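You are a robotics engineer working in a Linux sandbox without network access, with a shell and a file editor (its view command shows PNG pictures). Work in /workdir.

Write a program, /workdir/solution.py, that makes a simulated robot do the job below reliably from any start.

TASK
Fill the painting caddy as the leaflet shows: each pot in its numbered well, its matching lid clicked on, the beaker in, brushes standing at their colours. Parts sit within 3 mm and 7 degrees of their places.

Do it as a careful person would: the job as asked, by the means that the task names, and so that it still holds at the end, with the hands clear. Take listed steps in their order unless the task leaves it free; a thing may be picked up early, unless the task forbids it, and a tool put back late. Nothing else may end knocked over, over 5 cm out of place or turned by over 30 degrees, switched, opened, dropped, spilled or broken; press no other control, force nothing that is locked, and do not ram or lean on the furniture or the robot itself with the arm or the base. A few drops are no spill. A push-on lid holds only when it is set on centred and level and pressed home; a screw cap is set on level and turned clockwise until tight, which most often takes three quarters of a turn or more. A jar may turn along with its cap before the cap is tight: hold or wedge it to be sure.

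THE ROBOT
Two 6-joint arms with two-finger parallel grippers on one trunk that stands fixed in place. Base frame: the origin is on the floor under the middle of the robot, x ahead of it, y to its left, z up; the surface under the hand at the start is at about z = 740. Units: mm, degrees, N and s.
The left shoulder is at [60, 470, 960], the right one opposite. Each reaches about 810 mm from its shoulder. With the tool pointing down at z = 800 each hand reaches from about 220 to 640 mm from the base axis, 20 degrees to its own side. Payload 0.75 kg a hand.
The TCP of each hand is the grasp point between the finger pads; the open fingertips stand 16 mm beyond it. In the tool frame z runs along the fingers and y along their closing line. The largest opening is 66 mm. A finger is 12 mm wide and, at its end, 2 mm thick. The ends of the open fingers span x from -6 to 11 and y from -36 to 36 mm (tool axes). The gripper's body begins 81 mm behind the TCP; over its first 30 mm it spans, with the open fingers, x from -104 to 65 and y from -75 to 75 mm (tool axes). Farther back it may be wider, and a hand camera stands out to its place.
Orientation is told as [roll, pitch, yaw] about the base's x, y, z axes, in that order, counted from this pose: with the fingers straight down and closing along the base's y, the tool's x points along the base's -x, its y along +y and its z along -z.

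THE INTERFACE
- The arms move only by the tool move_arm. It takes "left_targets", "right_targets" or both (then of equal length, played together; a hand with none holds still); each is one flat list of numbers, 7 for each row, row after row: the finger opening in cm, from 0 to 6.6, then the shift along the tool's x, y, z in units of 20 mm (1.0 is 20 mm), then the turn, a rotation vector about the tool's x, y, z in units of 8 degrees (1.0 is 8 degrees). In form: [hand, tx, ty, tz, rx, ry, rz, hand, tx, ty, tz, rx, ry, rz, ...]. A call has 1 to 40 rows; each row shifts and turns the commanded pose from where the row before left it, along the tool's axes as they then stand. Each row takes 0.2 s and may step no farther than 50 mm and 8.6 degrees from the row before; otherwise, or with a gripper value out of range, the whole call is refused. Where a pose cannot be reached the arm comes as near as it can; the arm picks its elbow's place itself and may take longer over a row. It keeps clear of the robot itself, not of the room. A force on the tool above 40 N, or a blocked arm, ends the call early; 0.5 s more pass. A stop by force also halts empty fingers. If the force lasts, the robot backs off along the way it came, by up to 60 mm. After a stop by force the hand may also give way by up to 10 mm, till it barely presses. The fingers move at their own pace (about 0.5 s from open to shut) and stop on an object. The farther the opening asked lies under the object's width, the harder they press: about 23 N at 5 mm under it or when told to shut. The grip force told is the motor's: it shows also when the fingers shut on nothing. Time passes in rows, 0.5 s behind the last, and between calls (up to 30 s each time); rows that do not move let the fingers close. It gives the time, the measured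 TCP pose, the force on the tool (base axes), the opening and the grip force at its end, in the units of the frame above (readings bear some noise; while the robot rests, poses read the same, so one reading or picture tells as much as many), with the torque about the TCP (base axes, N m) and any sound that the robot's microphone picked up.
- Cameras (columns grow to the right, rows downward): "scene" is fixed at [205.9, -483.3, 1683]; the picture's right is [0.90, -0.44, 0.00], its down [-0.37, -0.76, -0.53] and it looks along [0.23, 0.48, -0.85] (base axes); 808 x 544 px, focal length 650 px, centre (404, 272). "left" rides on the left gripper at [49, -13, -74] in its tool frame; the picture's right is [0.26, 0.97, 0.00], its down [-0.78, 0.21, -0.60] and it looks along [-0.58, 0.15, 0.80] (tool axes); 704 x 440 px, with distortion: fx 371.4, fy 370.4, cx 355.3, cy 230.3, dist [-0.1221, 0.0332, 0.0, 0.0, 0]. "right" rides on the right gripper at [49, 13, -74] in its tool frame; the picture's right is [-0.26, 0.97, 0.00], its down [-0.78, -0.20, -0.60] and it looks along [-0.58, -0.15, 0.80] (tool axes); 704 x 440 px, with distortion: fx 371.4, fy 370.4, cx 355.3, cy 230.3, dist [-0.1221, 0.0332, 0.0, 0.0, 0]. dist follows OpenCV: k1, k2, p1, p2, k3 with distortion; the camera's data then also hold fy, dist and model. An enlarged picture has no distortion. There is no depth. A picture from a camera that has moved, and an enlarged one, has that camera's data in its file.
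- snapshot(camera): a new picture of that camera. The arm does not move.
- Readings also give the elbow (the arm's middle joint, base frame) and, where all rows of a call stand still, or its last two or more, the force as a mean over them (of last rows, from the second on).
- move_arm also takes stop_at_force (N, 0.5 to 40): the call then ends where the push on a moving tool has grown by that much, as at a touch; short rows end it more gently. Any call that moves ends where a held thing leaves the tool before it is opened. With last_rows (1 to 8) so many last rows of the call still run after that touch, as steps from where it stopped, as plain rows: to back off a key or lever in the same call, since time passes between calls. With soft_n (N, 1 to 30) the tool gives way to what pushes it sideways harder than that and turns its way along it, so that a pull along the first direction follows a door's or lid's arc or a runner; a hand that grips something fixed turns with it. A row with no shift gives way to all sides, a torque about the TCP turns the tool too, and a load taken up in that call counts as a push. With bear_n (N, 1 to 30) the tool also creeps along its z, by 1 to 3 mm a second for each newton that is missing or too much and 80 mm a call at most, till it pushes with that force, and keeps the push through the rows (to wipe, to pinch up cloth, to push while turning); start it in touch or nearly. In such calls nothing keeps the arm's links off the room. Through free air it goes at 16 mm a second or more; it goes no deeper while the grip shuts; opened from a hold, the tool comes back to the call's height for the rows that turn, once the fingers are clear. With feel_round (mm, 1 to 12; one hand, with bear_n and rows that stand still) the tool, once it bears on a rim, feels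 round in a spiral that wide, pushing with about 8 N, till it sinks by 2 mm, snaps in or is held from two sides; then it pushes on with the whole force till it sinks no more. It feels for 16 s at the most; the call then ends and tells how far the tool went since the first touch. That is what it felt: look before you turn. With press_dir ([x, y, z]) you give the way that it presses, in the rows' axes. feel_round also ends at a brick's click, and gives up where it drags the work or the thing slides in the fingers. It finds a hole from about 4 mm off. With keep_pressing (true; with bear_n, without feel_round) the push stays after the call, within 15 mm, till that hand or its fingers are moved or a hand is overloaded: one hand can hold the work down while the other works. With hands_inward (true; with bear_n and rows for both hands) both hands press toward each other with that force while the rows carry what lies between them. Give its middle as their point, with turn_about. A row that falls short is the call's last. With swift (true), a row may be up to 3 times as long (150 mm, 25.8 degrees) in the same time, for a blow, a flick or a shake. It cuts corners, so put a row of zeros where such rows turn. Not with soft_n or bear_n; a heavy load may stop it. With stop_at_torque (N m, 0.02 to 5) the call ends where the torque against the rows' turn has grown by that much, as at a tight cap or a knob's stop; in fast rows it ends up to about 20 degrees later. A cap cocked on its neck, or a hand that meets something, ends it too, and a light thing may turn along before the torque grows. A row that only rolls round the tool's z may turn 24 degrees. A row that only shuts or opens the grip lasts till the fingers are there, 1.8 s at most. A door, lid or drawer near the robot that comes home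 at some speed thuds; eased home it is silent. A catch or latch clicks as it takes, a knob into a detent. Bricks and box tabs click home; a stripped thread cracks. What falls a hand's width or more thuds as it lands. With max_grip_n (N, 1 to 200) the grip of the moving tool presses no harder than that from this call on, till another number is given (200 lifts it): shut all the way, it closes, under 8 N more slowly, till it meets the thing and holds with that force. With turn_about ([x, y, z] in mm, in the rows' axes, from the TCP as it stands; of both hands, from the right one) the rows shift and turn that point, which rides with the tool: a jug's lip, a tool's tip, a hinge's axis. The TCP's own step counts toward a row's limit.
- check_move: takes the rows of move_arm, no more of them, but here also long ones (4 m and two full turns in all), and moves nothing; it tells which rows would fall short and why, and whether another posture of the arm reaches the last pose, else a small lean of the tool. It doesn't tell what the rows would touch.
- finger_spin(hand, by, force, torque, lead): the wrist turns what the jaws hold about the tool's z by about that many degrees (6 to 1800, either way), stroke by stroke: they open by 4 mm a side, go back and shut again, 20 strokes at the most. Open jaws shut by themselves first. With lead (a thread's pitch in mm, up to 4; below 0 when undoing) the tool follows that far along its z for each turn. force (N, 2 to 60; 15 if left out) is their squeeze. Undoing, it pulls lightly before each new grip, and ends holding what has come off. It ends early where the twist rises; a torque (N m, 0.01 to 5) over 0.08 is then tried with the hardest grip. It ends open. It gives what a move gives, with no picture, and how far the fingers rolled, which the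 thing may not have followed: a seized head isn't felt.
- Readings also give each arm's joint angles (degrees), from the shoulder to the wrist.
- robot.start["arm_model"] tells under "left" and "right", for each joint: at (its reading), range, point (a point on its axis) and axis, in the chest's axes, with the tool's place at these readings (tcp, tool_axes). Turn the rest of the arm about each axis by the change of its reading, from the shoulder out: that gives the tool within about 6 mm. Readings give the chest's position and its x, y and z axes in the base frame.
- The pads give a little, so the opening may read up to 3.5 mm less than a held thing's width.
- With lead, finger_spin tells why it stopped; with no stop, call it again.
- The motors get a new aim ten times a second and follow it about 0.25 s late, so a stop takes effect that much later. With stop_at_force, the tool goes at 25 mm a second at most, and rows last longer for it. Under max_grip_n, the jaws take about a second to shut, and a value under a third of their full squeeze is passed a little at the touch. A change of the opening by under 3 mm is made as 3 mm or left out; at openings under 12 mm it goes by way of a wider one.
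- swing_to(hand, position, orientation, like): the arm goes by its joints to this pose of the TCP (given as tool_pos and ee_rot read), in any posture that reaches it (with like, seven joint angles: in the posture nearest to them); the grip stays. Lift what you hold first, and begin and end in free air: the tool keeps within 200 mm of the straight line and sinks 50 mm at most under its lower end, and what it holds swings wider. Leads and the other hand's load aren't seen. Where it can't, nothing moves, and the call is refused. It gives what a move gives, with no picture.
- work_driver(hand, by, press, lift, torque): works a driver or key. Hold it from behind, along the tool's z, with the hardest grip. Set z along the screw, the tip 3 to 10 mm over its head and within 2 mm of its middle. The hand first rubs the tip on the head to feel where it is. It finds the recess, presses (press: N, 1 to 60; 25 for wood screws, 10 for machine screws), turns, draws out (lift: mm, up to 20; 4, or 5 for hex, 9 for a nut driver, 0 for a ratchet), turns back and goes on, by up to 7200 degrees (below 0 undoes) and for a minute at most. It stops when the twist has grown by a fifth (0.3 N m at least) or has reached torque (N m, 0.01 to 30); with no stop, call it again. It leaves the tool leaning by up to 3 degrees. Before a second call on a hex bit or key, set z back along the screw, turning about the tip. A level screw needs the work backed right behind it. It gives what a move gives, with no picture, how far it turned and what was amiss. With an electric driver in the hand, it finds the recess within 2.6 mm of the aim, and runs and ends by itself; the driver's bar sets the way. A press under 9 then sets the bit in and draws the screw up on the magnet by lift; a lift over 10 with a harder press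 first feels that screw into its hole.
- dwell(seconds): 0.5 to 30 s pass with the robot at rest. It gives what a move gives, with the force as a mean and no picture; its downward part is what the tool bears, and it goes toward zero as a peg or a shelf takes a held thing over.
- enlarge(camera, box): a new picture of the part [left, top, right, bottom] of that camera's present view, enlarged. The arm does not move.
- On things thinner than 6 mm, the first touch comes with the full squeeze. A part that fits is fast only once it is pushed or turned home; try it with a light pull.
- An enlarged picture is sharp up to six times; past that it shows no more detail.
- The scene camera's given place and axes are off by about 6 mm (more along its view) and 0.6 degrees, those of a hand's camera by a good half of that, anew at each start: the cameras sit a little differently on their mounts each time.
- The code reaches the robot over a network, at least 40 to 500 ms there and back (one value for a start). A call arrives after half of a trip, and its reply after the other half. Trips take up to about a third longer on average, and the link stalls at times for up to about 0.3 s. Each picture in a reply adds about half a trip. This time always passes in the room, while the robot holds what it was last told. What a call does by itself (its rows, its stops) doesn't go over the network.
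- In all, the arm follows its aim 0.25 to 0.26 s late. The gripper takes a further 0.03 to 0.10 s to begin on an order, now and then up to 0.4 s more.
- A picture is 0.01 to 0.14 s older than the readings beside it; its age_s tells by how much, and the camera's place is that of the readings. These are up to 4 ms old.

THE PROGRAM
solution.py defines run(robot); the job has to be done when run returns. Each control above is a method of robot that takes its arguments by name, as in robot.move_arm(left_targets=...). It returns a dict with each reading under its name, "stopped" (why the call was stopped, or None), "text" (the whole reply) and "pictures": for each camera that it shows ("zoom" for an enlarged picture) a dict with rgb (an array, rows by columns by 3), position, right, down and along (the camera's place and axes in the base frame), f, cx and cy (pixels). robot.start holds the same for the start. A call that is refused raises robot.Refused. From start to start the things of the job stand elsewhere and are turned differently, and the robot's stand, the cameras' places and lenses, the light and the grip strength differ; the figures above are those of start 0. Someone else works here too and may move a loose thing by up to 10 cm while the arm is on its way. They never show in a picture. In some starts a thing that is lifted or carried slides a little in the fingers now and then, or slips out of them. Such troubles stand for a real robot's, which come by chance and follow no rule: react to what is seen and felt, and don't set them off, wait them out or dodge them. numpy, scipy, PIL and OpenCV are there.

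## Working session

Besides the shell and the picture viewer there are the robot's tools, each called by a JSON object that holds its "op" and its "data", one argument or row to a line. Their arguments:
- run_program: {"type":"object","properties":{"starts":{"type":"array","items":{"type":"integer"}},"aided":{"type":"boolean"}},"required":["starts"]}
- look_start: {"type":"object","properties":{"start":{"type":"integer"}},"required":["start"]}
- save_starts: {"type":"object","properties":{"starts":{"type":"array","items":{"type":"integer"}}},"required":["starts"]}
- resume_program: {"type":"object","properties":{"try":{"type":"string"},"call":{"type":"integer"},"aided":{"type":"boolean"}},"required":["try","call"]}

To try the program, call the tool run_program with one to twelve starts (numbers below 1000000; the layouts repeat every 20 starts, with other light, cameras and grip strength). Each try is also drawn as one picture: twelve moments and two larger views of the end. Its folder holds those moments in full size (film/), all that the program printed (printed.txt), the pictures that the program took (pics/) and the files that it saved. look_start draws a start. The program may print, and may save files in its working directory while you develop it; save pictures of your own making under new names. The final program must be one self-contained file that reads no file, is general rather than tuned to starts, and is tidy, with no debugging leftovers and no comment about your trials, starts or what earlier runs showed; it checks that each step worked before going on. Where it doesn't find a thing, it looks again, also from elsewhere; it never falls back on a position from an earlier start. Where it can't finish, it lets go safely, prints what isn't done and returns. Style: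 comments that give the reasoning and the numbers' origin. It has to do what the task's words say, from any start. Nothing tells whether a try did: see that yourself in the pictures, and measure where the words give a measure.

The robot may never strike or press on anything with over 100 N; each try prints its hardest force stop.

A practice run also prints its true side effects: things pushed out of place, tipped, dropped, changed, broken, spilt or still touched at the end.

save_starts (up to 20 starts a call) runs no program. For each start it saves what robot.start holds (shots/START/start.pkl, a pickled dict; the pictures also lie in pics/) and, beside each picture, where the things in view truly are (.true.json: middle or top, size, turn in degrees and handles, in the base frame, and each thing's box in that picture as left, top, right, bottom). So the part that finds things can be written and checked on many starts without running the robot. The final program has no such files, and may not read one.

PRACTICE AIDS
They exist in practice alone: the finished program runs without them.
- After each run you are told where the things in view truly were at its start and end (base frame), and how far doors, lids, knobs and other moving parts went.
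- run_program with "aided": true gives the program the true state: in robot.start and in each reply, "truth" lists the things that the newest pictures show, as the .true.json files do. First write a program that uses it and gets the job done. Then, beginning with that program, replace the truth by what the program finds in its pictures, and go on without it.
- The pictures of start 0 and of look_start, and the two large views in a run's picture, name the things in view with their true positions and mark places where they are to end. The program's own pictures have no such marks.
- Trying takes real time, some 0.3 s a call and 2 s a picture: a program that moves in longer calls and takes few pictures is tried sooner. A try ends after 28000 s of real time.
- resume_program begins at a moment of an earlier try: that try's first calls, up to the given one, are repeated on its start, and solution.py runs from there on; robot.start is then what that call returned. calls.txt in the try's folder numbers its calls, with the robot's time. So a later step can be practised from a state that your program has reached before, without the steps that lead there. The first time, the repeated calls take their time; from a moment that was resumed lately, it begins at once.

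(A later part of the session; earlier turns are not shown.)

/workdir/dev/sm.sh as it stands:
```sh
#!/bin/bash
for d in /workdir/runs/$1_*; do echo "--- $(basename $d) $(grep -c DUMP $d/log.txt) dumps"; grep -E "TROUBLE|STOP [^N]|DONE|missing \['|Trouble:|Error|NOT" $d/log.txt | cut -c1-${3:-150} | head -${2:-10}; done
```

{"op": "run_program", "data": {
  "starts": [3007,1078,3008,3009,3010,3011,3012,3013,3014,3015,3016,3017]
}}

```text
start 3007: the program ran to its end; ended at 1032 s after 769 calls; force stops 0; side effects: none; picture: runs/032_start3007/film.png
truly, at the start (base frame, mm): painting caddy middle [524.0, 14.0, 764.0], turned -89.0 degrees; yellow paint pot middle [535.0, 294.0, 758.0], turned -80.0 degrees; orange paint pot middle [381.0, 339.0, 758.0], turned -136.0 degrees; red paint pot middle [602.0, 457.0, 758.0], turned -58.0 degrees; pink paint pot middle [390.0, 221.0, 758.0], turned -143.0 degrees; purple paint pot middle [440.0, 446.0, 758.0], turned -93.0 degrees; blue paint pot middle [471.0, 371.0, 758.0], turned -101.0 degrees; green paint pot middle [474.0, 279.0, 758.0], turned -114.0 degrees; black paint pot middle [660.0, 140.0, 758.0], turned -61.0 degrees; rinse beaker middle [623.0, 284.0, 775.0], turned -58.0 degrees; teal class brush middle [458.0, -417.0, 756.0], turned -95.0 degrees; white class brush middle [454.0, -460.0, 756.0], turned -95.0 degrees; orange class brush middle [462.0, -372.0, 756.0], turned -95.0 degrees; yellow pot lid middle [532.0, -285.0, 745.0], turned -103.0 degrees; orange pot lid middle [652.0, -120.0, 745.0], turned -66.0 degrees; red pot lid middle [391.0, -224.0, 745.0], turned -115.0 degrees
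truly, at the end (base frame, mm): painting caddy middle [521.0, 15.0, 764.0], turned -91.0 degrees; yellow paint pot middle [565.0, 143.0, 774.0], turned -79.0 degrees; orange paint pot middle [564.0, 87.0, 774.0], turned -151.0 degrees; red paint pot middle [564.0, 30.0, 774.0], turned -112.0 degrees; pink paint pot middle [562.0, -26.0, 774.0], turned -164.0 degrees; purple paint pot middle [497.0, 143.0, 774.0], turned -125.0 degrees; blue paint pot middle [496.0, 88.0, 774.0], turned -128.0 degrees; green paint pot middle [495.0, 32.0, 774.0], turned -133.0 degrees; black paint pot middle [495.0, -25.0, 774.0], turned -97.0 degrees; rinse beaker middle [489.0, -101.0, 791.0], turned -92.0 degrees; teal class brush middle [572.0, -71.0, 836.0], turned -40.0 degrees; white class brush middle [571.0, -101.0, 836.0], turned -72.0 degrees; orange class brush middle [570.0, -131.0, 836.0], turned -44.0 degrees; yellow pot lid middle [565.0, 143.0, 790.0], turned -48.0 degrees; orange pot lid middle [564.0, 87.0, 790.0], turned -10.0 degrees; red pot lid middle [564.0, 30.0, 790.0], turned -99.0 degrees
The caddy is filled.

start 1078: the program ran to its end; ended at 1340 s after 750 calls; force stops 0; side effects: none; picture: runs/032_start1078/film.png
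truly, at the start (base frame, mm): painting caddy middle [556.0, 84.0, 764.0], turned -86.0 degrees; yellow paint pot middle [595.0, 429.0, 758.0], turned -90.0 degrees; orange paint pot middle [381.0, 420.0, 758.0], turned -91.0 degrees; red paint pot middle [613.0, 486.0, 758.0], turned -43.0 degrees; pink paint pot middle [332.0, 228.0, 758.0], turned -111.0 degrees; purple paint pot middle [513.0, 554.0, 758.0], turned -67.0 degrees; blue paint pot middle [495.0, 480.0, 758.0], turned -30.0 degrees; green paint pot middle [423.0, 347.0, 758.0], turned -132.0 degrees; black paint pot middle [501.0, 291.0, 758.0], turned -105.0 degrees; rinse beaker middle [653.0, 305.0, 775.0], turned -113.0 degrees; teal class brush middle [543.0, -341.0, 756.0], turned -72.0 degrees; white class brush middle [557.0, -383.0, 756.0], turned -72.0 degrees; orange class brush middle [530.0, -298.0, 756.0], turned -72.0 degrees; yellow pot lid middle [526.0, -179.0, 745.0], turned -93.0 degrees; orange pot lid middle [685.0, -116.0, 745.0], turned -93.0 degrees; red pot lid middle [371.0, -2.0, 745.0], turned -107.0 degrees
truly, at the end (base frame, mm): painting caddy middle [556.0, 84.0, 764.0], turned -86.0 degrees; yellow paint pot middle [589.0, 214.0, 774.0], turned -123.0 degrees; orange paint pot middle [594.0, 158.0, 774.0], turned -127.0 degrees; red paint pot middle [596.0, 103.0, 774.0], turned -95.0 degrees; pink paint pot middle [601.0, 47.0, 774.0], turned -121.0 degrees; purple paint pot middle [522.0, 210.0, 774.0], turned -107.0 degrees; black paint pot middle [533.0, 42.0, 774.0], turned -141.0 degrees; rinse beaker middle [533.0, -34.0, 791.0], turned -144.0 degrees; teal class brush middle [613.0, 2.0, 836.0], turned -8.0 degrees; white class brush middle [616.0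, -28.0, 836.0], turned -53.0 degrees; orange class brush middle [618.0, -59.0, 836.0], turned -38.0 degrees; yellow pot lid middle [589.0, 214.0, 790.0], turned -47.0 degrees; orange pot lid middle [594.0, 158.0, 790.0], turned -63.0 degrees; red pot lid middle [596.0, 103.0, 790.0], turned -102.0 degrees; pink pot lid middle [601.0, 47.0, 790.0], turned -21.0 degrees; purple pot lid middle [522.0, 210.0, 790.0], turned -53.0 degrees
The caddy is filled.

start 3008: the program ran to its end; ended at 1068 s after 754 calls; force stops 0; side effects: none; picture: runs/032_start3008/film.png
truly, at the start (base frame, mm): painting caddy middle [588.0, 108.0, 764.0], turned -96.0 degrees; yellow paint pot middle [556.0, 391.0, 758.0], turned -68.0 degrees; orange paint pot middle [451.0, 460.0, 758.0], turned -96.0 degrees; red paint pot middle [634.0, 464.0, 758.0], turned -43.0 degrees; pink paint pot middle [454.0, 280.0, 758.0], turned -124.0 degrees; purple paint pot middle [553.0, 518.0, 758.0], turned -111.0 degrees; blue paint pot middle [535.0, 447.0, 758.0], turned -83.0 degrees; green paint pot middle [386.0, 264.0, 758.0], turned -103.0 degrees; black paint pot middle [475.0, 350.0, 758.0], turned -89.0 degrees; rinse beaker middle [704.0, 334.0, 775.0], turned -108.0 degrees; teal class brush middle [634.0, -327.0, 756.0], turned -67.0 degrees; white class brush middle [651.0, -368.0, 756.0], turned -67.0 degrees; orange class brush middle [616.0, -286.0, 756.0], turned -67.0 degrees; yellow pot lid middle [537.0, -175.0, 745.0], turned -74.0 degrees; orange pot lid middle [650.0, -121.0, 745.0], turned -97.0 degrees; red pot lid middle [374.0, -73.0, 745.0], turned -65.0 degrees
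truly, at the end (base frame, mm): painting caddy middle [588.0, 108.0, 764.0], turned -96.0 degrees; yellow paint pot middle [643.0, 231.0, 774.0], turned -67.0 degrees; orange paint pot middle [637.0, 175.0, 774.0], turned -121.0 degrees; red paint pot middle [632.0, 120.0, 774.0], turned -90.0 degrees; pink paint pot middle [626.0, 64.0, 774.0], turned -149.0 degrees; purple paint pot middle [574.0, 237.0, 774.0], turned -125.0 degrees; blue paint pot middle [570.0, 182.0, 774.0], turned -65.0 degrees; green paint pot middle [564.0, 126.0, 774.0], turned -119.0 degrees; black paint pot middle [559.0, 70.0, 774.0], turned -126.0 degrees; rinse beaker middle [547.0, -5.0, 791.0], turned -141.0 degrees; teal class brush middle [631.0, 17.0, 836.0], turned -65.0 degrees; white class brush middle [629.0, -12.0, 836.0], turned -36.0 degrees; orange class brush middle [626.0, -42.0, 836.0], turned -39.0 degrees; yellow pot lid middle [643.0, 231.0, 790.0], turned -19.0 degrees; orange pot lid middle [637.0, 175.0, 790.0], turned -76.0 degrees; red pot lid middle [632.0, 120.0, 790.0], turned -69.0 degrees
The caddy is filled.

start 3009: the program ran to its end; ended at 1043 s after 734 calls; force stops 0; side effects: none; picture: runs/032_start3009/film.png
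truly, at the start (base frame, mm): painting caddy middle [575.0, 106.0, 764.0], turned -114.0 degrees; yellow paint pot middle [621.0, 428.0, 758.0], turned -60.0 degrees; orange paint pot middle [410.0, 390.0, 758.0], turned -71.0 degrees; red paint pot middle [631.0, 534.0, 758.0], turned -43.0 degrees; pink paint pot middle [369.0, 211.0, 758.0], turned -153.0 degrees; purple paint pot middle [526.0, 569.0, 758.0], turned -89.0 degrees; blue paint pot middle [544.0, 457.0, 758.0], turned -59.0 degrees; green paint pot middle [426.0, 334.0, 758.0], turned -109.0 degrees; black paint pot middle [573.0, 362.0, 758.0], turned -60.0 degrees; rinse beaker middle [696.0, 393.0, 775.0], turned -99.0 degrees; teal class brush middle [483.0, -338.0, 756.0], turned -99.0 degrees; white class brush middle [477.0, -381.0, 756.0], turned -99.0 degrees; orange class brush middle [490.0, -293.0, 756.0], turned -99.0 degrees; yellow pot lid middle [532.0, -193.0, 745.0], turned -83.0 degrees; orange pot lid middle [670.0, -123.0, 745.0], turned -78.0 degrees; red pot lid middle [417.0, -119.0, 745.0], turned -121.0 degrees
truly, at the end (base frame, mm): painting caddy middle [576.0, 106.0, 764.0], turned -114.0 degrees; yellow paint pot middle [666.0, 205.0, 774.0], turned -79.0 degrees; orange paint pot middle [644.0, 154.0, 774.0], turned -87.0 degrees; red paint pot middle [621.0, 103.0, 774.0], turned -68.0 degrees; pink paint pot middle [598.0, 52.0, 774.0], turned -152.0 degrees; purple paint pot middle [604.0, 233.0, 774.0], turned -125.0 degrees; blue paint pot middle [582.0, 182.0, 774.0], turned -87.0 degrees; green paint pot middle [559.0, 131.0, 774.0], turned -107.0 degrees; black paint pot middle [536.0, 79.0, 774.0], turned -71.0 degrees; rinse beaker middle [502.0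, 11.0, 791.0], turned -138.0 degrees; teal class brush middle [589.0, 6.0, 836.0], turned -36.0 degrees; white class brush middle [576.0, -21.0, 836.0], turned -68.0 degrees; orange class brush middle [564.0, -49.0, 836.0], turned -33.0 degrees; yellow pot lid middle [666.0, 205.0, 790.0], turned -29.0 degrees; orange pot lid middle [644.0, 154.0, 790.0], turned 1.0 degrees; red pot lid middle [621.0, 103.0, 790.0], turned -111.0 degrees
The caddy is filled.

start 3010: the program ran to its end; ended at 1062 s after 800 calls; force stops 0; side effects: none; picture: runs/032_start3010/film.png
truly, at the start (base frame, mm): painting caddy middle [628.0, 90.0, 764.0], turned -91.0 degrees; yellow paint pot middle [545.0, 383.0, 758.0], turned -77.0 degrees; orange paint pot middle [443.0, 460.0, 758.0], turned -118.0 degrees; red paint pot middle [580.0, 527.0, 758.0], turned -34.0 degrees; pink paint pot middle [449.0, 217.0, 758.0], turned -127.0 degrees; purple paint pot middle [343.0, 469.0, 758.0], turned -132.0 degrees; blue paint pot middle [618.0, 450.0, 758.0], turned -84.0 degrees; green paint pot middle [450.0, 368.0, 758.0], turned -143.0 degrees; black paint pot middle [492.0, 307.0, 758.0], turned -74.0 degrees; rinse beaker middle [766.0, 301.0, 775.0], turned -98.0 degrees; teal class brush middle [560.0, -314.0, 756.0], turned -121.0 degrees; white class brush middle [538.0, -352.0, 756.0], turned -121.0 degrees; orange class brush middle [583.0, -276.0, 756.0], turned -121.0 degrees; yellow pot lid middle [503.0, -56.0, 745.0], turned -71.0 degrees; orange pot lid middle [679.0, -111.0, 745.0], turned -83.0 degrees; red pot lid middle [328.0, -35.0, 745.0], turned -84.0 degrees
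truly, at the end (base frame, mm): painting caddy middle [606.0, 102.0, 764.0], turned -104.0 degrees; yellow paint pot middle [678.0, 216.0, 774.0], turned -89.0 degrees; orange paint pot middle [664.0, 162.0, 774.0], turned -132.0 degrees; red paint pot middle [650.0, 107.0, 774.0], turned -57.0 degrees; pink paint pot middle [637.0, 53.0, 774.0], turned -144.0 degrees; purple paint pot middle [612.0, 233.0, 774.0], turned -155.0 degrees; blue paint pot middle [598.0, 178.0, 774.0], turned -95.0 degrees; green paint pot middle [585.0, 124.0, 774.0], turned -146.0 degrees; black paint pot middle [571.0, 70.0, 774.0], turned -107.0 degrees; rinse beaker middle [548.0, -3.0, 791.0], turned -128.0 degrees; teal class brush middle [636.0, 6.0, 836.0], turned -37.0 degrees; white class brush middle [628.0, -22.0, 836.0], turned -65.0 degrees; orange class brush middle [620.0, -52.0, 836.0], turned -67.0 degrees; yellow pot lid middle [678.0, 216.0, 790.0], turned -30.0 degrees; orange pot lid middle [664.0, 162.0, 790.0], turned -21.0 degrees; red pot lid middle [650.0, 107.0, 790.0], turned -68.0 degrees
The caddy is filled.

start 3011: the program ran to its end; ended at 1114 s after 759 calls; force stops 0; side effects: none; picture: runs/032_start3011/film.png
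truly, at the start (base frame, mm): painting caddy middle [605.0, 101.0, 764.0], turned -70.0 degrees; yellow paint pot middle [531.0, 386.0, 758.0], turned -78.0 degrees; orange paint pot middle [410.0, 423.0, 758.0], turned -78.0 degrees; red paint pot middle [600.0, 521.0, 758.0], turned -69.0 degrees; pink paint pot middle [394.0, 310.0, 758.0], turned -117.0 degrees; purple paint pot middle [350.0, 501.0, 758.0], turned -101.0 degrees; blue paint pot middle [679.0, 435.0, 758.0], turned -88.0 degrees; green paint pot middle [594.0, 433.0, 758.0], turned -152.0 degrees; black paint pot middle [551.0, 323.0, 758.0], turned -51.0 degrees; rinse beaker middle [644.0, 326.0, 775.0], turned -88.0 degrees; teal class brush middle [427.0, -314.0, 756.0], turned -123.0 degrees; white class brush middle [403.0, -351.0, 756.0], turned -123.0 degrees; orange class brush middle [452.0, -277.0, 756.0], turned -123.0 degrees; yellow pot lid middle [401.0, -55.0, 745.0], turned -98.0 degrees; orange pot lid middle [690.0, -117.0, 745.0], turned -86.0 degrees; red pot lid middle [345.0, -28.0, 745.0], turned -91.0 degrees
truly, at the end (base frame, mm): painting caddy middle [576.0, 89.0, 764.0], turned -81.0 degrees; yellow paint pot middle [598.0, 222.0, 774.0], turned -77.0 degrees; orange paint pot middle [607.0, 167.0, 774.0], turned -95.0 degrees; red paint pot middle [616.0, 111.0, 774.0], turned -109.0 degrees; pink paint pot middle [624.0, 57.0, 774.0], turned -143.0 degrees; purple paint pot middle [531.0, 212.0, 774.0], turned -91.0 degrees; blue paint pot middle [540.0, 156.0, 774.0], turned -118.0 degrees; green paint pot middle [548.0, 101.0, 774.0], turned 176.0 degrees; black paint pot middle [557.0, 46.0, 774.0], turned -75.0 degrees; rinse beaker middle [565.0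, -30.0, 791.0], turned -120.0 degrees; teal class brush middle [642.0, 12.0, 836.0], turned -38.0 degrees; white class brush middle [646.0, -17.0, 836.0], turned -72.0 degrees; orange class brush middle [650.0, -46.0, 836.0], turned -37.0 degrees; yellow pot lid middle [598.0, 222.0, 790.0], turned -64.0 degrees; orange pot lid middle [607.0, 167.0, 790.0], turned -37.0 degrees; red pot lid middle [616.0, 111.0, 790.0], turned -80.0 degrees
The caddy is filled.

start 3012: the program ran to its end; ended at 875 s after 636 calls; force stops 0; side effects: none; picture: runs/032_start3012/film.png
truly, at the start (base frame, mm): painting caddy middle [559.0, 91.0, 764.0], turned -98.0 degrees; yellow paint pot middle [539.0, 377.0, 758.0], turned -45.0 degrees; orange paint pot middle [390.0, 341.0, 758.0], turned -97.0 degrees; red paint pot middle [626.0, 422.0, 758.0], turned -19.0 degrees; pink paint pot middle [380.0, 251.0, 758.0], turned -158.0 degrees; purple paint pot middle [512.0, 558.0, 758.0], turned -125.0 degrees; blue paint pot middle [499.0, 443.0, 758.0], turned -94.0 degrees; green paint pot middle [427.0, 415.0, 758.0], turned -94.0 degrees; black paint pot middle [481.0, 354.0, 758.0], turned -88.0 degrees; rinse beaker middle [709.0, 383.0, 775.0], turned -117.0 degrees; teal class brush middle [465.0, -315.0, 756.0], turned -76.0 degrees; white class brush middle [476.0, -357.0, 756.0], turned -76.0 degrees; orange class brush middle [454.0, -271.0, 756.0], turned -76.0 degrees; yellow pot lid middle [540.0, -176.0, 745.0], turned -85.0 degrees; orange pot lid middle [664.0, -115.0, 745.0], turned -90.0 degrees; red pot lid middle [334.0, -50.0, 745.0], turned -80.0 degrees
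truly, at the end (base frame, mm): painting caddy middle [559.0, 91.0, 764.0], turned -98.0 degrees; yellow paint pot middle [617.0, 213.0, 774.0], turned -75.0 degrees; orange paint pot middle [609.0, 158.0, 774.0], turned -120.0 degrees; red paint pot middle [603.0, 102.0, 774.0], turned -65.0 degrees; pink paint pot middle [596.0, 47.0, 774.0], turned -177.0 degrees; blue paint pot middle [543.0, 166.0, 774.0], turned -139.0 degrees; green paint pot middle [535.0, 111.0, 774.0], turned -138.0 degrees; black paint pot middle [528.0, 55.0, 774.0], turned -128.0 degrees; rinse beaker middle [514.0, -20.0, 791.0], turned -156.0 degrees; teal class brush middle [600.0, 0.0, 836.0], turned -36.0 degrees; white class brush middle [595.0, -30.0, 836.0], turned -64.0 degrees; orange class brush middle [592.0, -60.0, 836.0], turned -37.0 degrees; yellow pot lid middle [617.0, 213.0, 790.0], turned -35.0 degrees; orange pot lid middle [609.0, 158.0, 790.0], turned -54.0 degrees; red pot lid middle [603.0, 102.0, 790.0], turned -67.0 degrees; pink pot lid middle [596.0, 47.0, 790.0], turned -56.0 degrees
The caddy is filled.

start 3013: the program ran to its end; ended at 1186 s after 848 calls; force stops 0; side effects: none; picture: runs/032_start3013/film.png
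truly, at the start (base frame, mm): painting caddy middle [527.0, -16.0, 764.0], turned -90.0 degrees; yellow paint pot middle [568.0, 278.0, 758.0], turned -79.0 degrees; orange paint pot middle [368.0, 327.0, 758.0], turned -98.0 degrees; red paint pot middle [651.0, 404.0, 758.0], turned -85.0 degrees; pink paint pot middle [444.0, 190.0, 758.0], turned -108.0 degrees; purple paint pot middle [381.0, 441.0, 758.0], turned -67.0 degrees; blue paint pot middle [595.0, 401.0, 758.0], turned -68.0 degrees; green paint pot middle [464.0, 305.0, 758.0], turned -103.0 degrees; black paint pot middle [585.0, 190.0, 758.0], turned -104.0 degrees; rinse beaker middle [659.0, 148.0, 775.0], turned -54.0 degrees; teal class brush middle [572.0, -418.0, 756.0], turned -106.0 degrees; white class brush middle [561.0, -460.0, 756.0], turned -106.0 degrees; orange class brush middle [584.0, -375.0, 756.0], turned -106.0 degrees; yellow pot lid middle [520.0, -304.0, 745.0], turned -88.0 degrees; orange pot lid middle [648.0, -116.0, 745.0], turned -101.0 degrees; red pot lid middle [352.0, -100.0, 745.0], turned -59.0 degrees
truly, at the end (base frame, mm): painting caddy middle [505.0, -9.0, 764.0], turned -112.0 degrees; yellow paint pot middle [592.0, 94.0, 774.0], turned -97.0 degrees; orange paint pot middle [571.0, 42.0, 774.0], turned -99.0 degrees; red paint pot middle [549.0, -9.0, 774.0], turned -109.0 degrees; pink paint pot middle [529.0, -62.0, 774.0], turned -104.0 degrees; purple paint pot middle [529.0, 119.0, 774.0], turned -99.0 degrees; blue paint pot middle [508.0, 67.0, 774.0], turned -88.0 degrees; green paint pot middle [487.0, 15.0, 774.0], turned -144.0 degrees; black paint pot middle [466.0, -36.0, 774.0], turned -112.0 degrees; rinse beaker middle [433.0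, -105.0, 791.0], turned -83.0 degrees; teal class brush middle [521.0, -108.0, 836.0], turned -39.0 degrees; white class brush middle [509.0, -136.0, 836.0], turned -67.0 degrees; orange class brush middle [498.0, -164.0, 836.0], turned -40.0 degrees; yellow pot lid middle [592.0, 94.0, 790.0], turned -70.0 degrees; orange pot lid middle [571.0, 42.0, 790.0], turned -104.0 degrees; red pot lid middle [549.0, -9.0, 790.0], turned -18.0 degrees
The caddy is filled.

start 3014: the program ran to its end; ended at 1207 s after 770 calls; force stops 0; side effects: none; picture: runs/032_start3014/film.png
truly, at the start (base frame, mm): painting caddy middle [598.0, 105.0, 764.0], turned -100.0 degrees; yellow paint pot middle [644.0, 426.0, 758.0], turned -58.0 degrees; orange paint pot middle [373.0, 335.0, 758.0], turned -138.0 degrees; red paint pot middle [524.0, 512.0, 758.0], turned -20.0 degrees; pink paint pot middle [402.0, 206.0, 758.0], turned -116.0 degrees; purple paint pot middle [416.0, 471.0, 758.0], turned -127.0 degrees; blue paint pot middle [584.0, 474.0, 758.0], turned -62.0 degrees; green paint pot middle [521.0, 441.0, 758.0], turned -90.0 degrees; black paint pot middle [475.0, 328.0, 758.0], turned -109.0 degrees; rinse beaker middle [600.0, 332.0, 775.0], turned -101.0 degrees; teal class brush middle [538.0, -349.0, 756.0], turned -90.0 degrees; white class brush middle [538.0, -393.0, 756.0], turned -90.0 degrees; orange class brush middle [538.0, -304.0, 756.0], turned -90.0 degrees; yellow pot lid middle [518.0, -184.0, 745.0], turned -92.0 degrees; orange pot lid middle [691.0, -120.0, 745.0], turned -93.0 degrees; red pot lid middle [362.0, -39.0, 745.0], turned -64.0 degrees
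truly, at the end (base frame, mm): painting caddy middle [597.0, 105.0, 764.0], turned -99.0 degrees; yellow paint pot middle [659.0, 224.0, 774.0], turned -59.0 degrees; orange paint pot middle [650.0, 169.0, 774.0], turned -126.0 degrees; red paint pot middle [641.0, 114.0, 774.0], turned -49.0 degrees; pink paint pot middle [631.0, 59.0, 774.0], turned -100.0 degrees; purple paint pot middle [593.0, 235.0, 774.0], turned -150.0 degrees; blue paint pot middle [584.0, 180.0, 774.0], turned -77.0 degrees; green paint pot middle [574.0, 125.0, 774.0], turned -130.0 degrees; black paint pot middle [565.0, 70.0, 774.0], turned -143.0 degrees; rinse beaker middle [548.0, -5.0, 791.0], turned -130.0 degrees; teal class brush middle [634.0, 12.0, 836.0], turned -23.0 degrees; white class brush middle [629.0, -18.0, 836.0], turned -38.0 degrees; orange class brush middle [625.0, -47.0, 836.0], turned -39.0 degrees; yellow pot lid middle [659.0, 224.0, 790.0], turned -42.0 degrees; orange pot lid middle [650.0, 169.0, 790.0], turned -71.0 degrees; red pot lid middle [641.0, 114.0, 790.0], turned -54.0 degrees
The caddy is filled.

start 3015: the program ran to its end; ended at 992 s after 733 calls; force stops 0; side effects: none; picture: runs/032_start3015/film.png
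truly, at the start (base frame, mm): painting caddy middle [554.0, 104.0, 764.0], turned -83.0 degrees; yellow paint pot middle [546.0, 387.0, 758.0], turned -86.0 degrees; orange paint pot middle [407.0, 381.0, 758.0], turned -144.0 degrees; red paint pot middle [632.0, 538.0, 758.0], turned -26.0 degrees; pink paint pot middle [366.0, 263.0, 758.0], turned -124.0 degrees; purple paint pot middle [551.0, 534.0, 758.0], turned -118.0 degrees; blue paint pot middle [479.0, 466.0, 758.0], turned -48.0 degrees; green paint pot middle [440.0, 307.0, 758.0], turned -99.0 degrees; black paint pot middle [500.0, 319.0, 758.0], turned -99.0 degrees; rinse beaker middle [631.0, 369.0, 775.0], turned -55.0 degrees; teal class brush middle [588.0, -309.0, 756.0], turned -103.0 degrees; white class brush middle [579.0, -352.0, 756.0], turned -103.0 degrees; orange class brush middle [598.0, -265.0, 756.0], turned -103.0 degrees; yellow pot lid middle [418.0, -49.0, 745.0], turned -101.0 degrees; orange pot lid middle [666.0, -116.0, 745.0], turned -92.0 degrees; red pot lid middle [344.0, -50.0, 745.0], turned -65.0 degrees
truly, at the end (base frame, mm): painting caddy middle [554.0, 104.0, 764.0], turned -83.0 degrees; yellow paint pot middle [580.0, 236.0, 774.0], turned -101.0 degrees; orange paint pot middle [587.0, 181.0, 774.0], turned -159.0 degrees; red paint pot middle [593.0, 125.0, 774.0], turned -71.0 degrees; pink paint pot middle [600.0, 69.0, 774.0], turned -125.0 degrees; purple paint pot middle [512.0, 228.0, 774.0], turned -138.0 degrees; blue paint pot middle [520.0, 172.0, 774.0], turned -81.0 degrees; black paint pot middle [533.0, 61.0, 774.0], turned -121.0 degrees; rinse beaker middle [538.0, -14.0, 791.0], turned -91.0 degrees; teal class brush middle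 [616.0, 25.0, 836.0], turned -34.0 degrees; white class brush middle [619.0, -5.0, 836.0], turned -52.0 degrees; orange class brush middle [623.0, -35.0, 836.0], turned -39.0 degrees; yellow pot lid middle [580.0, 236.0, 790.0], turned -69.0 degrees; orange pot lid middle [587.0, 181.0, 790.0], turned -41.0 degrees; red pot lid middle [593.0, 125.0, 790.0], turned -41.0 degrees; pink pot lid middle [600.0, 69.0, 790.0], turned -87.0 degrees
The caddy is filled.

start 3016: the program ran to its end; ended at 1169 s after 762 calls; force stops 0; side effects: none; picture: runs/032_start3016/film.png
truly, at the start (base frame, mm): painting caddy middle [569.0, 96.0, 764.0], turned -103.0 degrees; yellow paint pot middle [619.0, 431.0, 758.0], turned -43.0 degrees; orange paint pot middle [401.0, 364.0, 758.0], turned -104.0 degrees; red paint pot middle [584.0, 524.0, 758.0], turned -35.0 degrees; pink paint pot middle [392.0, 267.0, 758.0], turned -121.0 degrees; purple paint pot middle [359.0, 519.0, 758.0], turned -95.0 degrees; blue paint pot middle [459.0, 449.0, 758.0], turned -59.0 degrees; green paint pot middle [456.0, 373.0, 758.0], turned -90.0 degrees; black paint pot middle [530.0, 348.0, 758.0], turned -99.0 degrees; rinse beaker middle [767.0, 347.0, 775.0], turned -68.0 degrees; teal class brush middle [590.0, -326.0, 756.0], turned -93.0 degrees; white class brush middle [588.0, -370.0, 756.0], turned -93.0 degrees; orange class brush middle [592.0, -281.0, 756.0], turned -93.0 degrees; yellow pot lid middle [536.0, -215.0, 745.0], turned -70.0 degrees; orange pot lid middle [668.0, -128.0, 745.0], turned -97.0 degrees; red pot lid middle [376.0, -63.0, 745.0], turned -94.0 degrees
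truly, at the end (base frame, mm): painting caddy middle [569.0, 96.0, 764.0], turned -103.0 degrees; yellow paint pot middle [640.0, 210.0, 774.0], turned -59.0 degrees; orange paint pot middle [627.0, 156.0, 774.0], turned -98.0 degrees; red paint pot middle [614.0, 102.0, 774.0], turned -58.0 degrees; pink paint pot middle [601.0, 47.0, 774.0], turned -157.0 degrees; purple paint pot middle [573.0, 227.0, 774.0], turned -130.0 degrees; blue paint pot middle [561.0, 172.0, 774.0], turned -72.0 degrees; green paint pot middle [548.0, 118.0, 774.0], turned -127.0 degrees; black paint pot middle [535.0, 63.0, 774.0], turned -140.0 degrees; rinse beaker middle [513.0, -11.0, 791.0], turned -105.0 degrees; teal class brush middle [601.0, 1.0, 836.0], turned -63.0 degrees; white class brush middle [594.0, -29.0, 836.0], turned -37.0 degrees; orange class brush middle [587.0, -58.0, 836.0], turned -30.0 degrees; yellow pot lid middle [640.0, 210.0, 790.0], turned -38.0 degrees; orange pot lid middle [627.0, 156.0, 790.0], turned -59.0 degrees; red pot lid middle [614.0, 102.0, 790.0], turned -98.0 degrees
The caddy is filled.

start 3017: the program ran to its end; ended at 1098 s after 728 calls; force stops 0; side effects: none; picture: runs/032_start3017/film.png
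truly, at the start (base frame, mm): painting caddy middle [577.0, 86.0, 764.0], turned -87.0 degrees; yellow paint pot middle [557.0, 388.0, 758.0], turned -51.0 degrees; orange paint pot middle [432.0, 444.0, 758.0], turned -76.0 degrees; red paint pot middle [595.0, 538.0, 758.0], turned -18.0 degrees; pink paint pot middle [389.0, 277.0, 758.0], turned -138.0 degrees; purple paint pot middle [466.0, 508.0, 758.0], turned -79.0 degrees; blue paint pot middle [534.0, 462.0, 758.0], turned -72.0 degrees; green paint pot middle [455.0, 349.0, 758.0], turned -114.0 degrees; black paint pot middle [452.0, 236.0, 758.0], turned -108.0 degrees; rinse beaker middle [761.0, 356.0, 775.0], turned -63.0 degrees; teal class brush middle [558.0, -319.0, 756.0], turned -90.0 degrees; white class brush middle [557.0, -363.0, 756.0], turned -90.0 degrees; orange class brush middle [558.0, -274.0, 756.0], turned -90.0 degrees; yellow pot lid middle [514.0, -210.0, 745.0], turned -96.0 degrees; orange pot lid middle [674.0, -130.0, 745.0], turned -86.0 degrees; red pot lid middle [401.0, -128.0, 745.0], turned -106.0 degrees
truly, at the end (base frame, mm): painting caddy middle [578.0, 86.0, 764.0], turned -87.0 degrees; yellow paint pot middle [612.0, 216.0, 774.0], turned -66.0 degrees; orange paint pot middle [615.0, 161.0, 774.0], turned -117.0 degrees; red paint pot middle [618.0, 104.0, 774.0], turned -73.0 degrees; pink paint pot middle [622.0, 48.0, 774.0], turned -156.0 degrees; purple paint pot middle [544.0, 213.0, 774.0], turned -95.0 degrees; blue paint pot middle [547.0, 157.0, 774.0], turned -104.0 degrees; green paint pot middle [551.0, 100.0, 774.0], turned -135.0 degrees; black paint pot middle [554.0, 45.0, 774.0], turned -118.0 degrees; rinse beaker middle [554.0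, -31.0, 791.0], turned -100.0 degrees; teal class brush middle [635.0, 4.0, 836.0], turned -36.0 degrees; white class brush middle [637.0, -26.0, 836.0], turned -53.0 degrees; orange class brush middle [639.0, -56.0, 836.0], turned -40.0 degrees; yellow pot lid middle [612.0, 216.0, 790.0], turned -73.0 degrees; orange pot lid middle [615.0, 161.0, 790.0], turned -37.0 degrees; red pot lid middle [618.0, 104.0, 790.0], turned -94.0 degrees
The caddy is filled.
```

```bash
cd /workdir; bash dev/sm.sh 032 12 170; for s in 3010 3011 3013; do echo == $s; grep -n -i "caddy" runs/032_start$s/log.txt | cut -c1-170 | head -12; done
```

```text
--- 032_start1078 21 dumps
[750] DONE []
--- 032_start3007 21 dumps
[769] DONE []
--- 032_start3008 21 dumps
[754] DONE []
--- 032_start3009 21 dumps
[734] DONE []
--- 032_start3010 21 dumps
[800] DONE []
--- 032_start3011 21 dumps
[102] TROUBLE the orange pot is no longer before the fingers
[759] DONE []
--- 032_start3012 21 dumps
[636] DONE []
--- 032_start3013 21 dumps
[848] DONE []
--- 032_start3014 21 dumps
[770] DONE []
--- 032_start3015 21 dumps
[489] TROUBLE the black lid is no longer before the fingers
[661] HEARD None STOP stopped in row 3 (right hand): the held thing left the tool; the commanded pose is now the measured one []
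[661] TROUBLE stopped in row 3 (right hand): the held thing left the tool; the commanded pose is now the measured one
[733] DONE []
--- 032_start3016 21 dumps
[762] DONE []
--- 032_start3017 21 dumps
[728] DONE []
== 3010
2:[5] caddy 526 527 [74.6  41.28  3.49 -1.29  0.03  3.91]
3:[7] caddy 489 490 [ 3.22 -4.25 -1.08  0.71 -0.4   0.65]
4:[9] caddy 408 410 [ 0.42  0.69 -0.57 -0.   -0.08  0.06]
5:[11] caddy 517 527 [-0.03  0.8   0.29 -0.04  0.08 -0.04]
6:[13] caddy 406 406 [ 1.    0.48  0.32  0.19 -0.26  0.13]
7:[15] caddy 405 418 [-0.18  0.41 -0.06 -0.02 -0.04 -0.01]
9:[19] caddy 511 514 [17.83 -3.7   3.47 -1.5  -2.94 -0.81]
10:[22] caddy 447 450 [ 0.23  0.03 -0.2  -0.02  0.03 -0.12]
11:[25] caddy 525 531 [-0.32 -0.45 -1.44 -0.35 -0.01  0.09]
12:[27] caddy 449 449 [ 0.04 -0.96 -0.6  -0.36  0.12 -0.11]
13:[29] caddy 414 431 [-0.15  0.21 -0.06 -0.09 -0.03  0.01]
15:[32]   caddy_in 373 380 [-0.36 -0.52 -0.27 -0.03 -0.02 -0.01]
== 3011
2:[5] caddy 544 550 [46.71 33.84  5.12  0.09 -1.35 18.46]
3:[7] caddy 482 483 [-0.74  0.38 -0.55 -0.13 -0.01 -0.16]
4:[9] caddy 419 425 [ 0.18  0.84 -0.07  0.05 -0.12  0.04]
5:[11] caddy 511 532 [ 0.61  2.34 -0.56  0.24  0.04  0.37]
6:[13] caddy 383 383 [ 0.96 -0.32  0.12  0.23 -0.27  0.02]
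7:[15] caddy 408 434 [-0.14  0.03 -0.32 -0.09 -0.09 -0.1 ]
9:[19] caddy 448 452 [ 8.05  0.86 -0.73 -1.19 -1.46  1.97]
10:[21] caddy 376 389 [ 0.24 -0.48  0.17  0.03  0.   -0.05]
11:[23] caddy 516 531 [ 0.4   0.47  0.33  0.26  0.   -0.04]
12:[25] caddy 475 477 [ 0.51 -1.3  -0.27 -0.51 -0.05 -0.27]
13:[27] caddy 374 387 [ 0.27 -0.25  0.1  -0.02 -0.02 -0.01]
15:[29]   caddy_in 351 360 [ 0.17  0.71  0.66  0.08 -0.09  0.04]
== 3013
2:[5] caddy 375 375 [-35.53 -80.57   3.27  -1.14   0.45  -0.05]
3:[7] caddy 504 505 [ 0.37 -0.29  0.56  0.    0.16 -0.08]
4:[10] caddy 443 445 [ 0.46 -0.14 -0.17  0.05 -0.22  0.1 ]
5:[13] caddy 530 532 [ 0.96  0.05  0.1  -0.09  0.08 -0.04]
6:[15] caddy 379 379 [ 0.29  0.59 -0.61  0.36  0.02  0.2 ]
7:[17] caddy 440 457 [ 0.12  0.31 -0.07 -0.05  0.01  0.07]
9:[21] caddy 459 460 [-14.9    0.17   0.19   2.26   2.85  -2.73]
10:[23] caddy 392 394 [-0.15  0.37 -0.3  -0.01  0.07  0.01]
11:[25] caddy 526 532 [ 2.   -0.17  1.2   0.15 -0.05 -0.06]
12:[27] caddy 433 433 [-0.76  4.29  2.2   0.75 -0.25  0.37]
13:[29] caddy 370 377 [-1.05  0.02 -0.31  0.12  0.12  0.19]
15:[31]   caddy_in 298 314 [ 0.12 -0.18 -0.    0.08  0.07  0.01]
```

```bash
cd /workdir; cat src/50_things.py src/60_room.py
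```

```text
# ---------------------------------------------------------------- the things

# The leaflet's colours for wells 1 to 8, and for the brush holes from the left.
PAINTS = ("yellow", "orange", "red", "pink", "purple", "blue", "green", "black")
HANDLES = ("teal", "white", "orange")
# Each paint's range of hues, to halfway between the measured ones, and its least saturation: orange and
# yellow must be told from the wood, whose saturation is 0.3 to 0.55.
HUES = {"red": (-12, 12, 0.3), "orange": (12, 32, 0.5), "yellow": (32, 80, 0.36), "green": (110, 175, 0.3),
        "blue": (195, 242, 0.3), "purple": (242, 288, 0.3), "pink": (288, 348, 0.2)}
NEAR, FAR, RIM = (0.12, 1), (-1, -0.35), (-0.15, 1)     # how a wall must face the camera to show an edge


class Shape:
    """A round thing, its foot at the origin.

    rings: radius, height, where the edge shows, and +1 if it is white within, -1 if without, else 0.
    side:  radius and height at both ends of the wall, and +1 if it is white.
    mouth: the radius of the circle by which its top is found.
    patch: radius and height of a ring on which its colour is read."""

    def __init__(self, name, radius, height, mouth, patch, rings, side):
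        self.name, self.radius, self.height, self.mouth, self.patch = name, radius, height, mouth, patch
        self.rings, self.side = rings, side

    def outline(self, covers=(), sunk=0.0):
        """The outline for fit_edges, less what lies under the height `sunk` or behind the `covers`."""
        def outline(pose, view):
            eye, parts = pose.into(view.pose.p), []
            out = ring(48)
            for radius, z, (low, high), white in self.rings:
                points = radius * out + z * UP
                facing = (unit(eye - points) * out).sum(1)
                shown = (facing > low) & (facing < high)
                parts.append((points[shown], cross(UP, out[shown]) * (white or 1), white))
            r0, z0, r1, z1, white = self.side
            touch = (r0 + (r1 - r0) * (eye[2] - z0) / (z1 - z0)) / max(norm(eye[:2]), 1)
            for sign in (1, -1) if touch < 0.4 else ():
                out = rz(bearing(eye) + sign * math.degrees(math.acos(touch)))[:, 0]
                a, b = r0 * out + z0 * UP, r1 * out + z1 * UP
                t = (np.arange(z0 + 1.5, z1 - 1, 2.5)[:, None] - z0) / (z1 - z0)
                parts.append((a + t * (b - a), np.tile(unit(b - a) * sign, (len(t), 1)), white))
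            points, tangents = (np.vstack([part[i] for part in parts]) for i in (0, 1))
            white = np.concatenate([np.full(len(part[0]), part[2] != 0) for part in parts])
            shown = points[:, 2] >= sunk
            points = pose.out(points)
            for foot, radius, height in covers:
                shown &= ~behind_cylinder(points, view.pose.p, foot, radius + 1, height + 1)
            white = white[shown, None]
            return points[shown], tangents[shown] @ pose.R.T, lambda p: np.where(white, paler(p), changing(p))
        return outline

    def fit(self, views, pose, spread, off, covers=(), sunk=0.0):
        """Fit its pose, which may be `off` mm from `pose`."""
        scale = views[0].focal[0] / norm(pose.out((0, 0, self.height / 2)) - views[0].pose.p)
        reaches = [max(2, round(off * scale * share)) for share in (1, 0.7, 0.45, 0.3, 0.2)] + [2]
        return fit_edges(views, pose, self.outline(covers, sunk), spread, reaches)

    def search(self, view, pose, spread):
        """Fit it where it may be 10 mm to any side of `pose`. The readings can be that far off with the
        wrist nearly straight. Along a brush the edges tell little, so there the search goes only across."""
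        best = None
        for shift in (vec(0, 0, 0), *4 * ring(6), *8 * ring(12)):
            fit = self.fit([view], pose.shifted(shift - (shift @ pose.axis) * pose.axis), spread, 2.5)
            if not best or fit.agree > best.agree:
                best = fit
            if best.share > 0.8:
                break
        return best


# Sizes measured in enlarged pictures. A pot has a coloured body, a white neck and paint 3 mm under its rim.
POT = Shape("pot", 16, 36, 14.0, (5, 34),
            [(14.55, 36, FAR, 1), (13.7, 36, RIM, -1), (16, 28, (-0.1, 1), 1), (16, 1.3, NEAR, 0)], (16, 2, 16, 27, 0))
LID = Shape("lid", 18, 11, 17.8, (11, 11),
            [(17.75, 10.6, (-1, 0), 0), (18.05, 10.2, (0, 1), 0), (18.05, 0, NEAR, 0)], (18.05, 0, 18.05, 10, 0))
BEAKER = Shape("beaker", 26, 70, 25.2, (12, 70),
               [(26, 70, (-1, -0.05), 1), (24, 70, NEAR, -1), (23.5, 0.5, NEAR, 1)], (23.5, 0, 26, 70, 1))


def edge_votes(view, centre, half, step, faint):
    """The edges on the level plane through `centre`, whatever the colours: for each cell a complex number
    with twice the angle of the edge's normal. Its size nears 1 for contrasts well over `faint`."""
    rgb, seen, cells = view.plan(centre, (half, half), step)
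    logs = cv2.GaussianBlur(np.log(rgb + 15), (0, 0), 0.7)
    slope = np.gradient(logs, axis=0) + 1j * np.gradient(logs, axis=1)
    seen = cv2.erode(seen.astype(np.uint8), np.ones((3, 3))).astype(np.float32)
    return (slope ** 2).sum(2) / ((abs(slope) ** 2).sum(2) + faint ** 2) * seen, seen, cells


def offsets(reach, step):
    """The cells of a square pattern, as complex offsets from its middle."""
    n = np.arange(-math.ceil(reach / step), math.ceil(reach / step) + 1)
    return (n[:, None] + 1j * n) * step + 1e-9


def matched(image, pattern):
    return cv2.filter2D(image.astype(np.float32), -1, pattern, borderType=cv2.BORDER_CONSTANT)


def peaks(score, least):
    """The cells where a score is highest in its neighbourhood, best first."""
    found = np.argwhere((score > least) & (score >= cv2.dilate(score, np.ones((9, 9)))))
    return sorted(map(tuple, found), key=lambda cell: -score[cell])


def circles(view, centre, half, radius):
    """Middles of circles of that radius, best first. The table's straight grain cancels out in them."""
    votes, seen, cells = edge_votes(view, centre, half, 1.5, 0.05)
    offset = offsets(radius + 3, 1.5)
    band = np.exp(-0.5 * (abs(offset) - radius) ** 2)
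    band /= band.sum()
    pattern, shown = band * (offset / abs(offset)) ** 2, matched(seen, band)
    score = (matched(votes.real, pattern.real) + matched(votes.imag, pattern.imag)) / np.maximum(shown, 0.8)
    return [cells[cell] for cell in peaks(score * (shown > 0.6), 0.33)]


def hue_saturation_value(rgb):
    rgb = np.asarray(rgb, np.float32)
    return np.moveaxis(cv2.cvtColor(rgb.reshape(1, -1, 3), cv2.COLOR_RGB2HSV).reshape(rgb.shape), -1, 0)


def paint_of(rgb):
    """Which paint a colour is, or None. Light and glare change a paint's brightness but hardly its hue."""
    hue, saturation, value = hue_saturation_value(rgb)
    if saturation < 0.18 and value < 150:
        return "black"
    if saturation < 0.25:
        return "pink" if min(rgb[0], rgb[2]) > 248 else None        # only pink burns out to white
    for paint, (low, high, palest) in HUES.items():
        if (hue - low) % 360 < high - low and saturation > palest:
            return paint
    return None


def handle_of(rgb):
    """Which handle's colour this is, or None."""
    hue, saturation, value = hue_saturation_value(rgb)
    if saturation < 0.2:
        return "white" if value > 115 else None
    if 158 < hue < 208:
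        return "teal"
    return "orange" if 10 < hue < 38 and saturation > 0.45 and value > 120 else None


def paint_on(view, shape, pose, top):
    """The paint of a pot or lid whose top has that colour. Where the red channel is burnt out, orange
    passes for yellow, but in the shade of its wall orange keeps a hue under 31 and yellow one over 37."""
    paint = paint_of(top)
    if paint != "yellow" or top.max() < 248:
        return paint
    out = np.tile(ring(36), (4, 1))
    points = shape.radius * out + np.repeat((0.55, 0.65, 0.75, 0.85), 36)[:, None] * shape.side[3] * UP
    wall = view.colours(pose.out(points[(unit(pose.into(view.pose.p) - points) * out).sum(1) > 0.25]))[0]
    wall = wall[wall.min(1) < 0.45 * wall.max(1)]       # neither glare nor label
    if len(wall) < 6:
        return None
    shade = wall[wall[:, 1] <= np.median(wall[:, 1])]
    return "orange" if hue_saturation_value(np.median(shade, 0))[0] < 34 else "yellow"


def colour_of(view, shape, pose):
    """The colour of a thing that is thought to be at `pose`; None if it does not look like one."""
    points = np.arange(10, 115, 4)[:, None] * UP if shape is BRUSH else ring(24) * shape.patch[0] + shape.patch[1] * UP
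    colours = view.colours(pose.out(points))[0]
    if len(colours) < 8:
        return None
    colour = np.median(colours, 0)
    if shape is BRUSH:
        return handle_of(colour)
    if shape is LID:
        # A pot's top is a circle too, but has a white rim. Apart from a slope of the light, a lid's top is
        # even to 12 %, a pot's uneven by 25 % or more.
        points = np.vstack([ring(2 * radius) * radius for radius in (4, 8, 11, 13, 15)]) + shape.height * UP
        colours, shown = view.colours(pose.out(points))
        logs, slope = np.log(colours + 40), points[shown]
        uneven = abs(logs - slope @ np.linalg.lstsq(slope, logs, rcond=None)[0]).max(1)
        return paint_on(view, shape, pose, colour) if np.percentile(uneven, 95) < 0.18 else None
    # Under the rim, pots and the beaker are white.
    out = ring(24)
    points = (shape.mouth + 1) * out + (shape.height - 4) * UP
    wall = view.colours(pose.out(points[(unit(pose.into(view.pose.p) - points) * out).sum(1) > 0.2]))[0]
    if len(wall) > 2 and hue_saturation_value(np.median(wall, 0))[1] > 0.35:
        return None
    return paint_on(view, shape, pose, colour) if shape is POT else "white"


def spot_round(view, shape, centre, half, covers=()):
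    """Upright things of a shape with their feet near `centre`, as (colour, fit)."""
    for top in circles(view, centre + shape.height * UP, half, shape.mouth)[:24]:
        fit = shape.fit([view], Pose(top - shape.height * UP), (4, 4, 1, 0.2, 0.2, 0.01), 2.5, covers)
        if fit.share > (0.78 if shape is LID else 0.62) and fit.agree > 36:
            colour = colour_of(view, shape, fit.pose)
            if colour:
                yield colour, fit


class Brush(Shape):
    """Its z axis runs from the handle's end to the bristles."""

    # Radii along it, measured in enlarged pictures. The painted handle ends at 122 mm.
    ALONG = vec(0, 0.5, 1, 2, 3, 34, 60, 96, 122, 142, 146, 160)
    RADII = vec(2.4, 3.2, 3.6, 4.15, 4.45, 4.5, 6.5, 6.5, 3.8, 3.2, 3.7, 0.3)

    def __init__(self):
        super().__init__("brush", 6.5, 160, None, None, None, None)

    def outline(self, covers=(), sunk=0.0):
        def outline(pose, view):
            eye = pose.into(view.pose.p)
            s = np.arange(4.5, 140, 3.0)
            radius = np.interp(s, self.ALONG, self.RADII)
            slope = (np.interp(s + 0.1, self.ALONG, self.RADII) - radius) * 10
            aside = unit(cross(UP, eye))
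            points = [s[:, None] * UP + sign * radius[:, None] * aside for sign in (1, -1)]
            tangents = [sign * UP + slope[:, None] * aside for sign in (1, -1)]
            # The rounded end: its outermost point in each direction across the line of sight.
            down = unit(cross(aside, eye)) * -np.sign(cross(aside, eye)[2])
            for angle in np.radians(np.arange(-60, 61, 10)):
                out = math.cos(angle) * down + math.sin(angle) * aside
                k = np.argmax(self.ALONG[:5] * out[2] + self.RADII[:5] * norm(out[:2]))
                points.append([self.ALONG[k] * UP + self.RADII[k] * unit(out * (1, 1, 0))])
                tangents.append([unit(cross(eye, out))])
            # Where the paint ends.
            out = np.array([rz(bearing(eye) + angle)[:, 0] for angle in range(-45, 46, 15)])
            points.append(3.7 * out + 122 * UP)
            tangents.append(cross(UP, out))
            points, tangents = np.vstack(points), np.vstack(tangents)
            shown = points[:, 2] > sunk - 0.1
            points = pose.out(points)
            for foot, radius, height in covers:
                shown &= ~behind_cylinder(points, view.pose.p, foot, radius + 1, height + 1)
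            return points[shown], tangents[shown] @ pose.R.T, changing
        return outline


BRUSH = Brush()
RACK_HEIGHT = 16.0          # of a brush's axis over the table


def lying(end, direction):
    """The pose of a brush that lies with its handle's end at `end`, pointing that way."""
    return Pose(end, rz(direction) @ ry(90))


def spot_brushes(view, centre, half):
    """Lying brushes with their axes at the height of `centre`, as (colour, fit). A handle shows as two
    edges side by side that are stronger than what runs beside them, as the table's grain does."""
    votes, _, cells = edge_votes(view, centre, half, 2.0, 0.15)
    scores, directions = [], range(0, 180, 4)
    for direction in directions:
        heading = np.exp(1j * direction * DEG)
        offset = offsets(60, 2.0) / heading
        running, sides = -(votes / heading ** 2).real, []
        for across in (offset.imag, -offset.imag):
            edge, beside = (np.exp(-0.5 * ((across - at) / 1.3) ** 2) * (abs(offset.real) < 56) for at in (5.5, 11.5))
            sides.append(matched(running, edge / edge.sum() - beside / beside.sum()))
        scores.append(np.minimum(*sides))
    found = []
    for cell in peaks(np.max(scores, 0), 0.15)[:10]:
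        middle, direction = cells[cell], directions[np.argmax([score[cell] for score in scores])]
        if any(norm(pose.into(middle)[:2]) < 8 for pose in found):
            continue
        # The handle is nearly the same both ways round; only the fitted edges tell its ends apart.
        fits = [BRUSH.fit([view], lying(middle - (61 + more) * rz(way)[:, 0], way), (8, 8, 1.5, 0.5, 0.5, 4), 4)
                for way in (direction, direction + 180) for more in (0, 12, -12)]
        fit = max(fits, key=lambda f: f.agree)
        colour = colour_of(view, BRUSH, fit.pose)
        if fit.share > 0.72 and colour:
            fits = [BRUSH.fit([view], fit.pose.shifted(more * fit.pose.axis), (8, 8, 1.5, 0.5, 0.5, 4), 2)
                    for more in (0, 4, -4, 8, -8)]
            fit = max(fits, key=lambda f: f.agree)
            if fit.share > 0.85 and fit.agree > 65:
                found.append(fit.pose)
                yield colour, fit


class Thing:
    def __init__(self, shape, colour, place):
        self.shape, self.colour = shape, colour
        self.place = place          # where its foot belongs, in the caddy's frame
        self.pose = None            # where it was last seen or put
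        self.seen_from = math.inf   # from how far
        self.match = 0.0            # and how well its outline fitted
        self.lost_at = None         # where it has left the fingers
        self.placed = False
        self.clicked = False        # for a lid: whether it has been heard to snap on
        self.lies_at = RACK_HEIGHT  # for a brush: the height of its axis over the table

    def __str__(self):
        return f"{self.colour} {self.shape.name}"


# ---------------------------------------------------------------- keeping clear

def hand_points(arm, opening):
    """Points on the outside of the hand, in the tool frame; the first 32 are on the slim part of the fingers."""
    points = [finger_corners(opening, side, back) for back in (0, 9, 19, 30, 40, 50) for side in (1, -1)]
    points.append([(x, side * (opening / 2 + y), z) for x in (-22, 23) for y in (6, 42) for z in (-37, -62)
                   for side in (1, -1)])
    points.append([(x, y, -81) for x in (-25, 25) for y in range(-75, 76, 15)])                    # the rail
    points.append([(x, 13 * arm.sign + y, z) for x, z in ((42, -62), (57, -69), (66, -82), (55, -110))
                   for y in (-10, 0, 10)])                                                         # the camera
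    points.append([(x, y, z) for x in (-45, -65, -85, -104) for y in (-22, 0, 22) for z in (-81, -111)])  # a box
    points.append([(x, y, z) for x in (-35, 35) for y in (-35, 0, 35) for z in (-140, -200)])      # the wrist
    return np.vstack(points).astype(float)


def body_points(shape):
    if shape is BRUSH:
        return np.vstack([ring(4) * np.interp(s, BRUSH.ALONG, BRUSH.RADII) + s * UP for s in range(0, 161, 10)])
    return np.vstack([ring(12) * shape.radius + z * UP for z in (0, shape.height)] + [vec(0, 0, 0)])


class Room:
    """What stands on the table, as upright cylinders (foot, radius, height) and boxes (frame, low, high)."""

    def __init__(self, cylinders, boxes):
        self.cylinders, self.boxes = cylinders, boxes

    def gap(self, points, table=True):
        """How far the nearest of the points is from anything; below 0 it is inside."""
        gap = points[:, 2].min() - TABLE if table else 999.0
        for foot, radius, height in self.cylinders:
            d = points - foot
            gap = min(gap, np.maximum(np.hypot(d[:, 0], d[:, 1]) - radius, d[:, 2] - height).min())
        for frame, low, high in self.boxes:
            d = frame.into(points)
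            gap = min(gap, np.maximum((low - d)[:, :2].max(1), (d - high).max(1)).min())
        return float(gap)

    def gap_along(self, arm, path, points):
        """The least gap of points that ride with the tool along a path of postures."""
        path = path[:1] + [a + (b - a) * t for a, b in zip(path, path[1:]) for t in (1 / 3, 2 / 3, 1)]
        return self.gap(np.vstack([arm.tool(q).out(points) for q in path]))


def caddy_boxes(caddy):
    return [(caddy, -PLATE, PLATE), (caddy, BLOCK_LOW, BLOCK_HIGH)]
```

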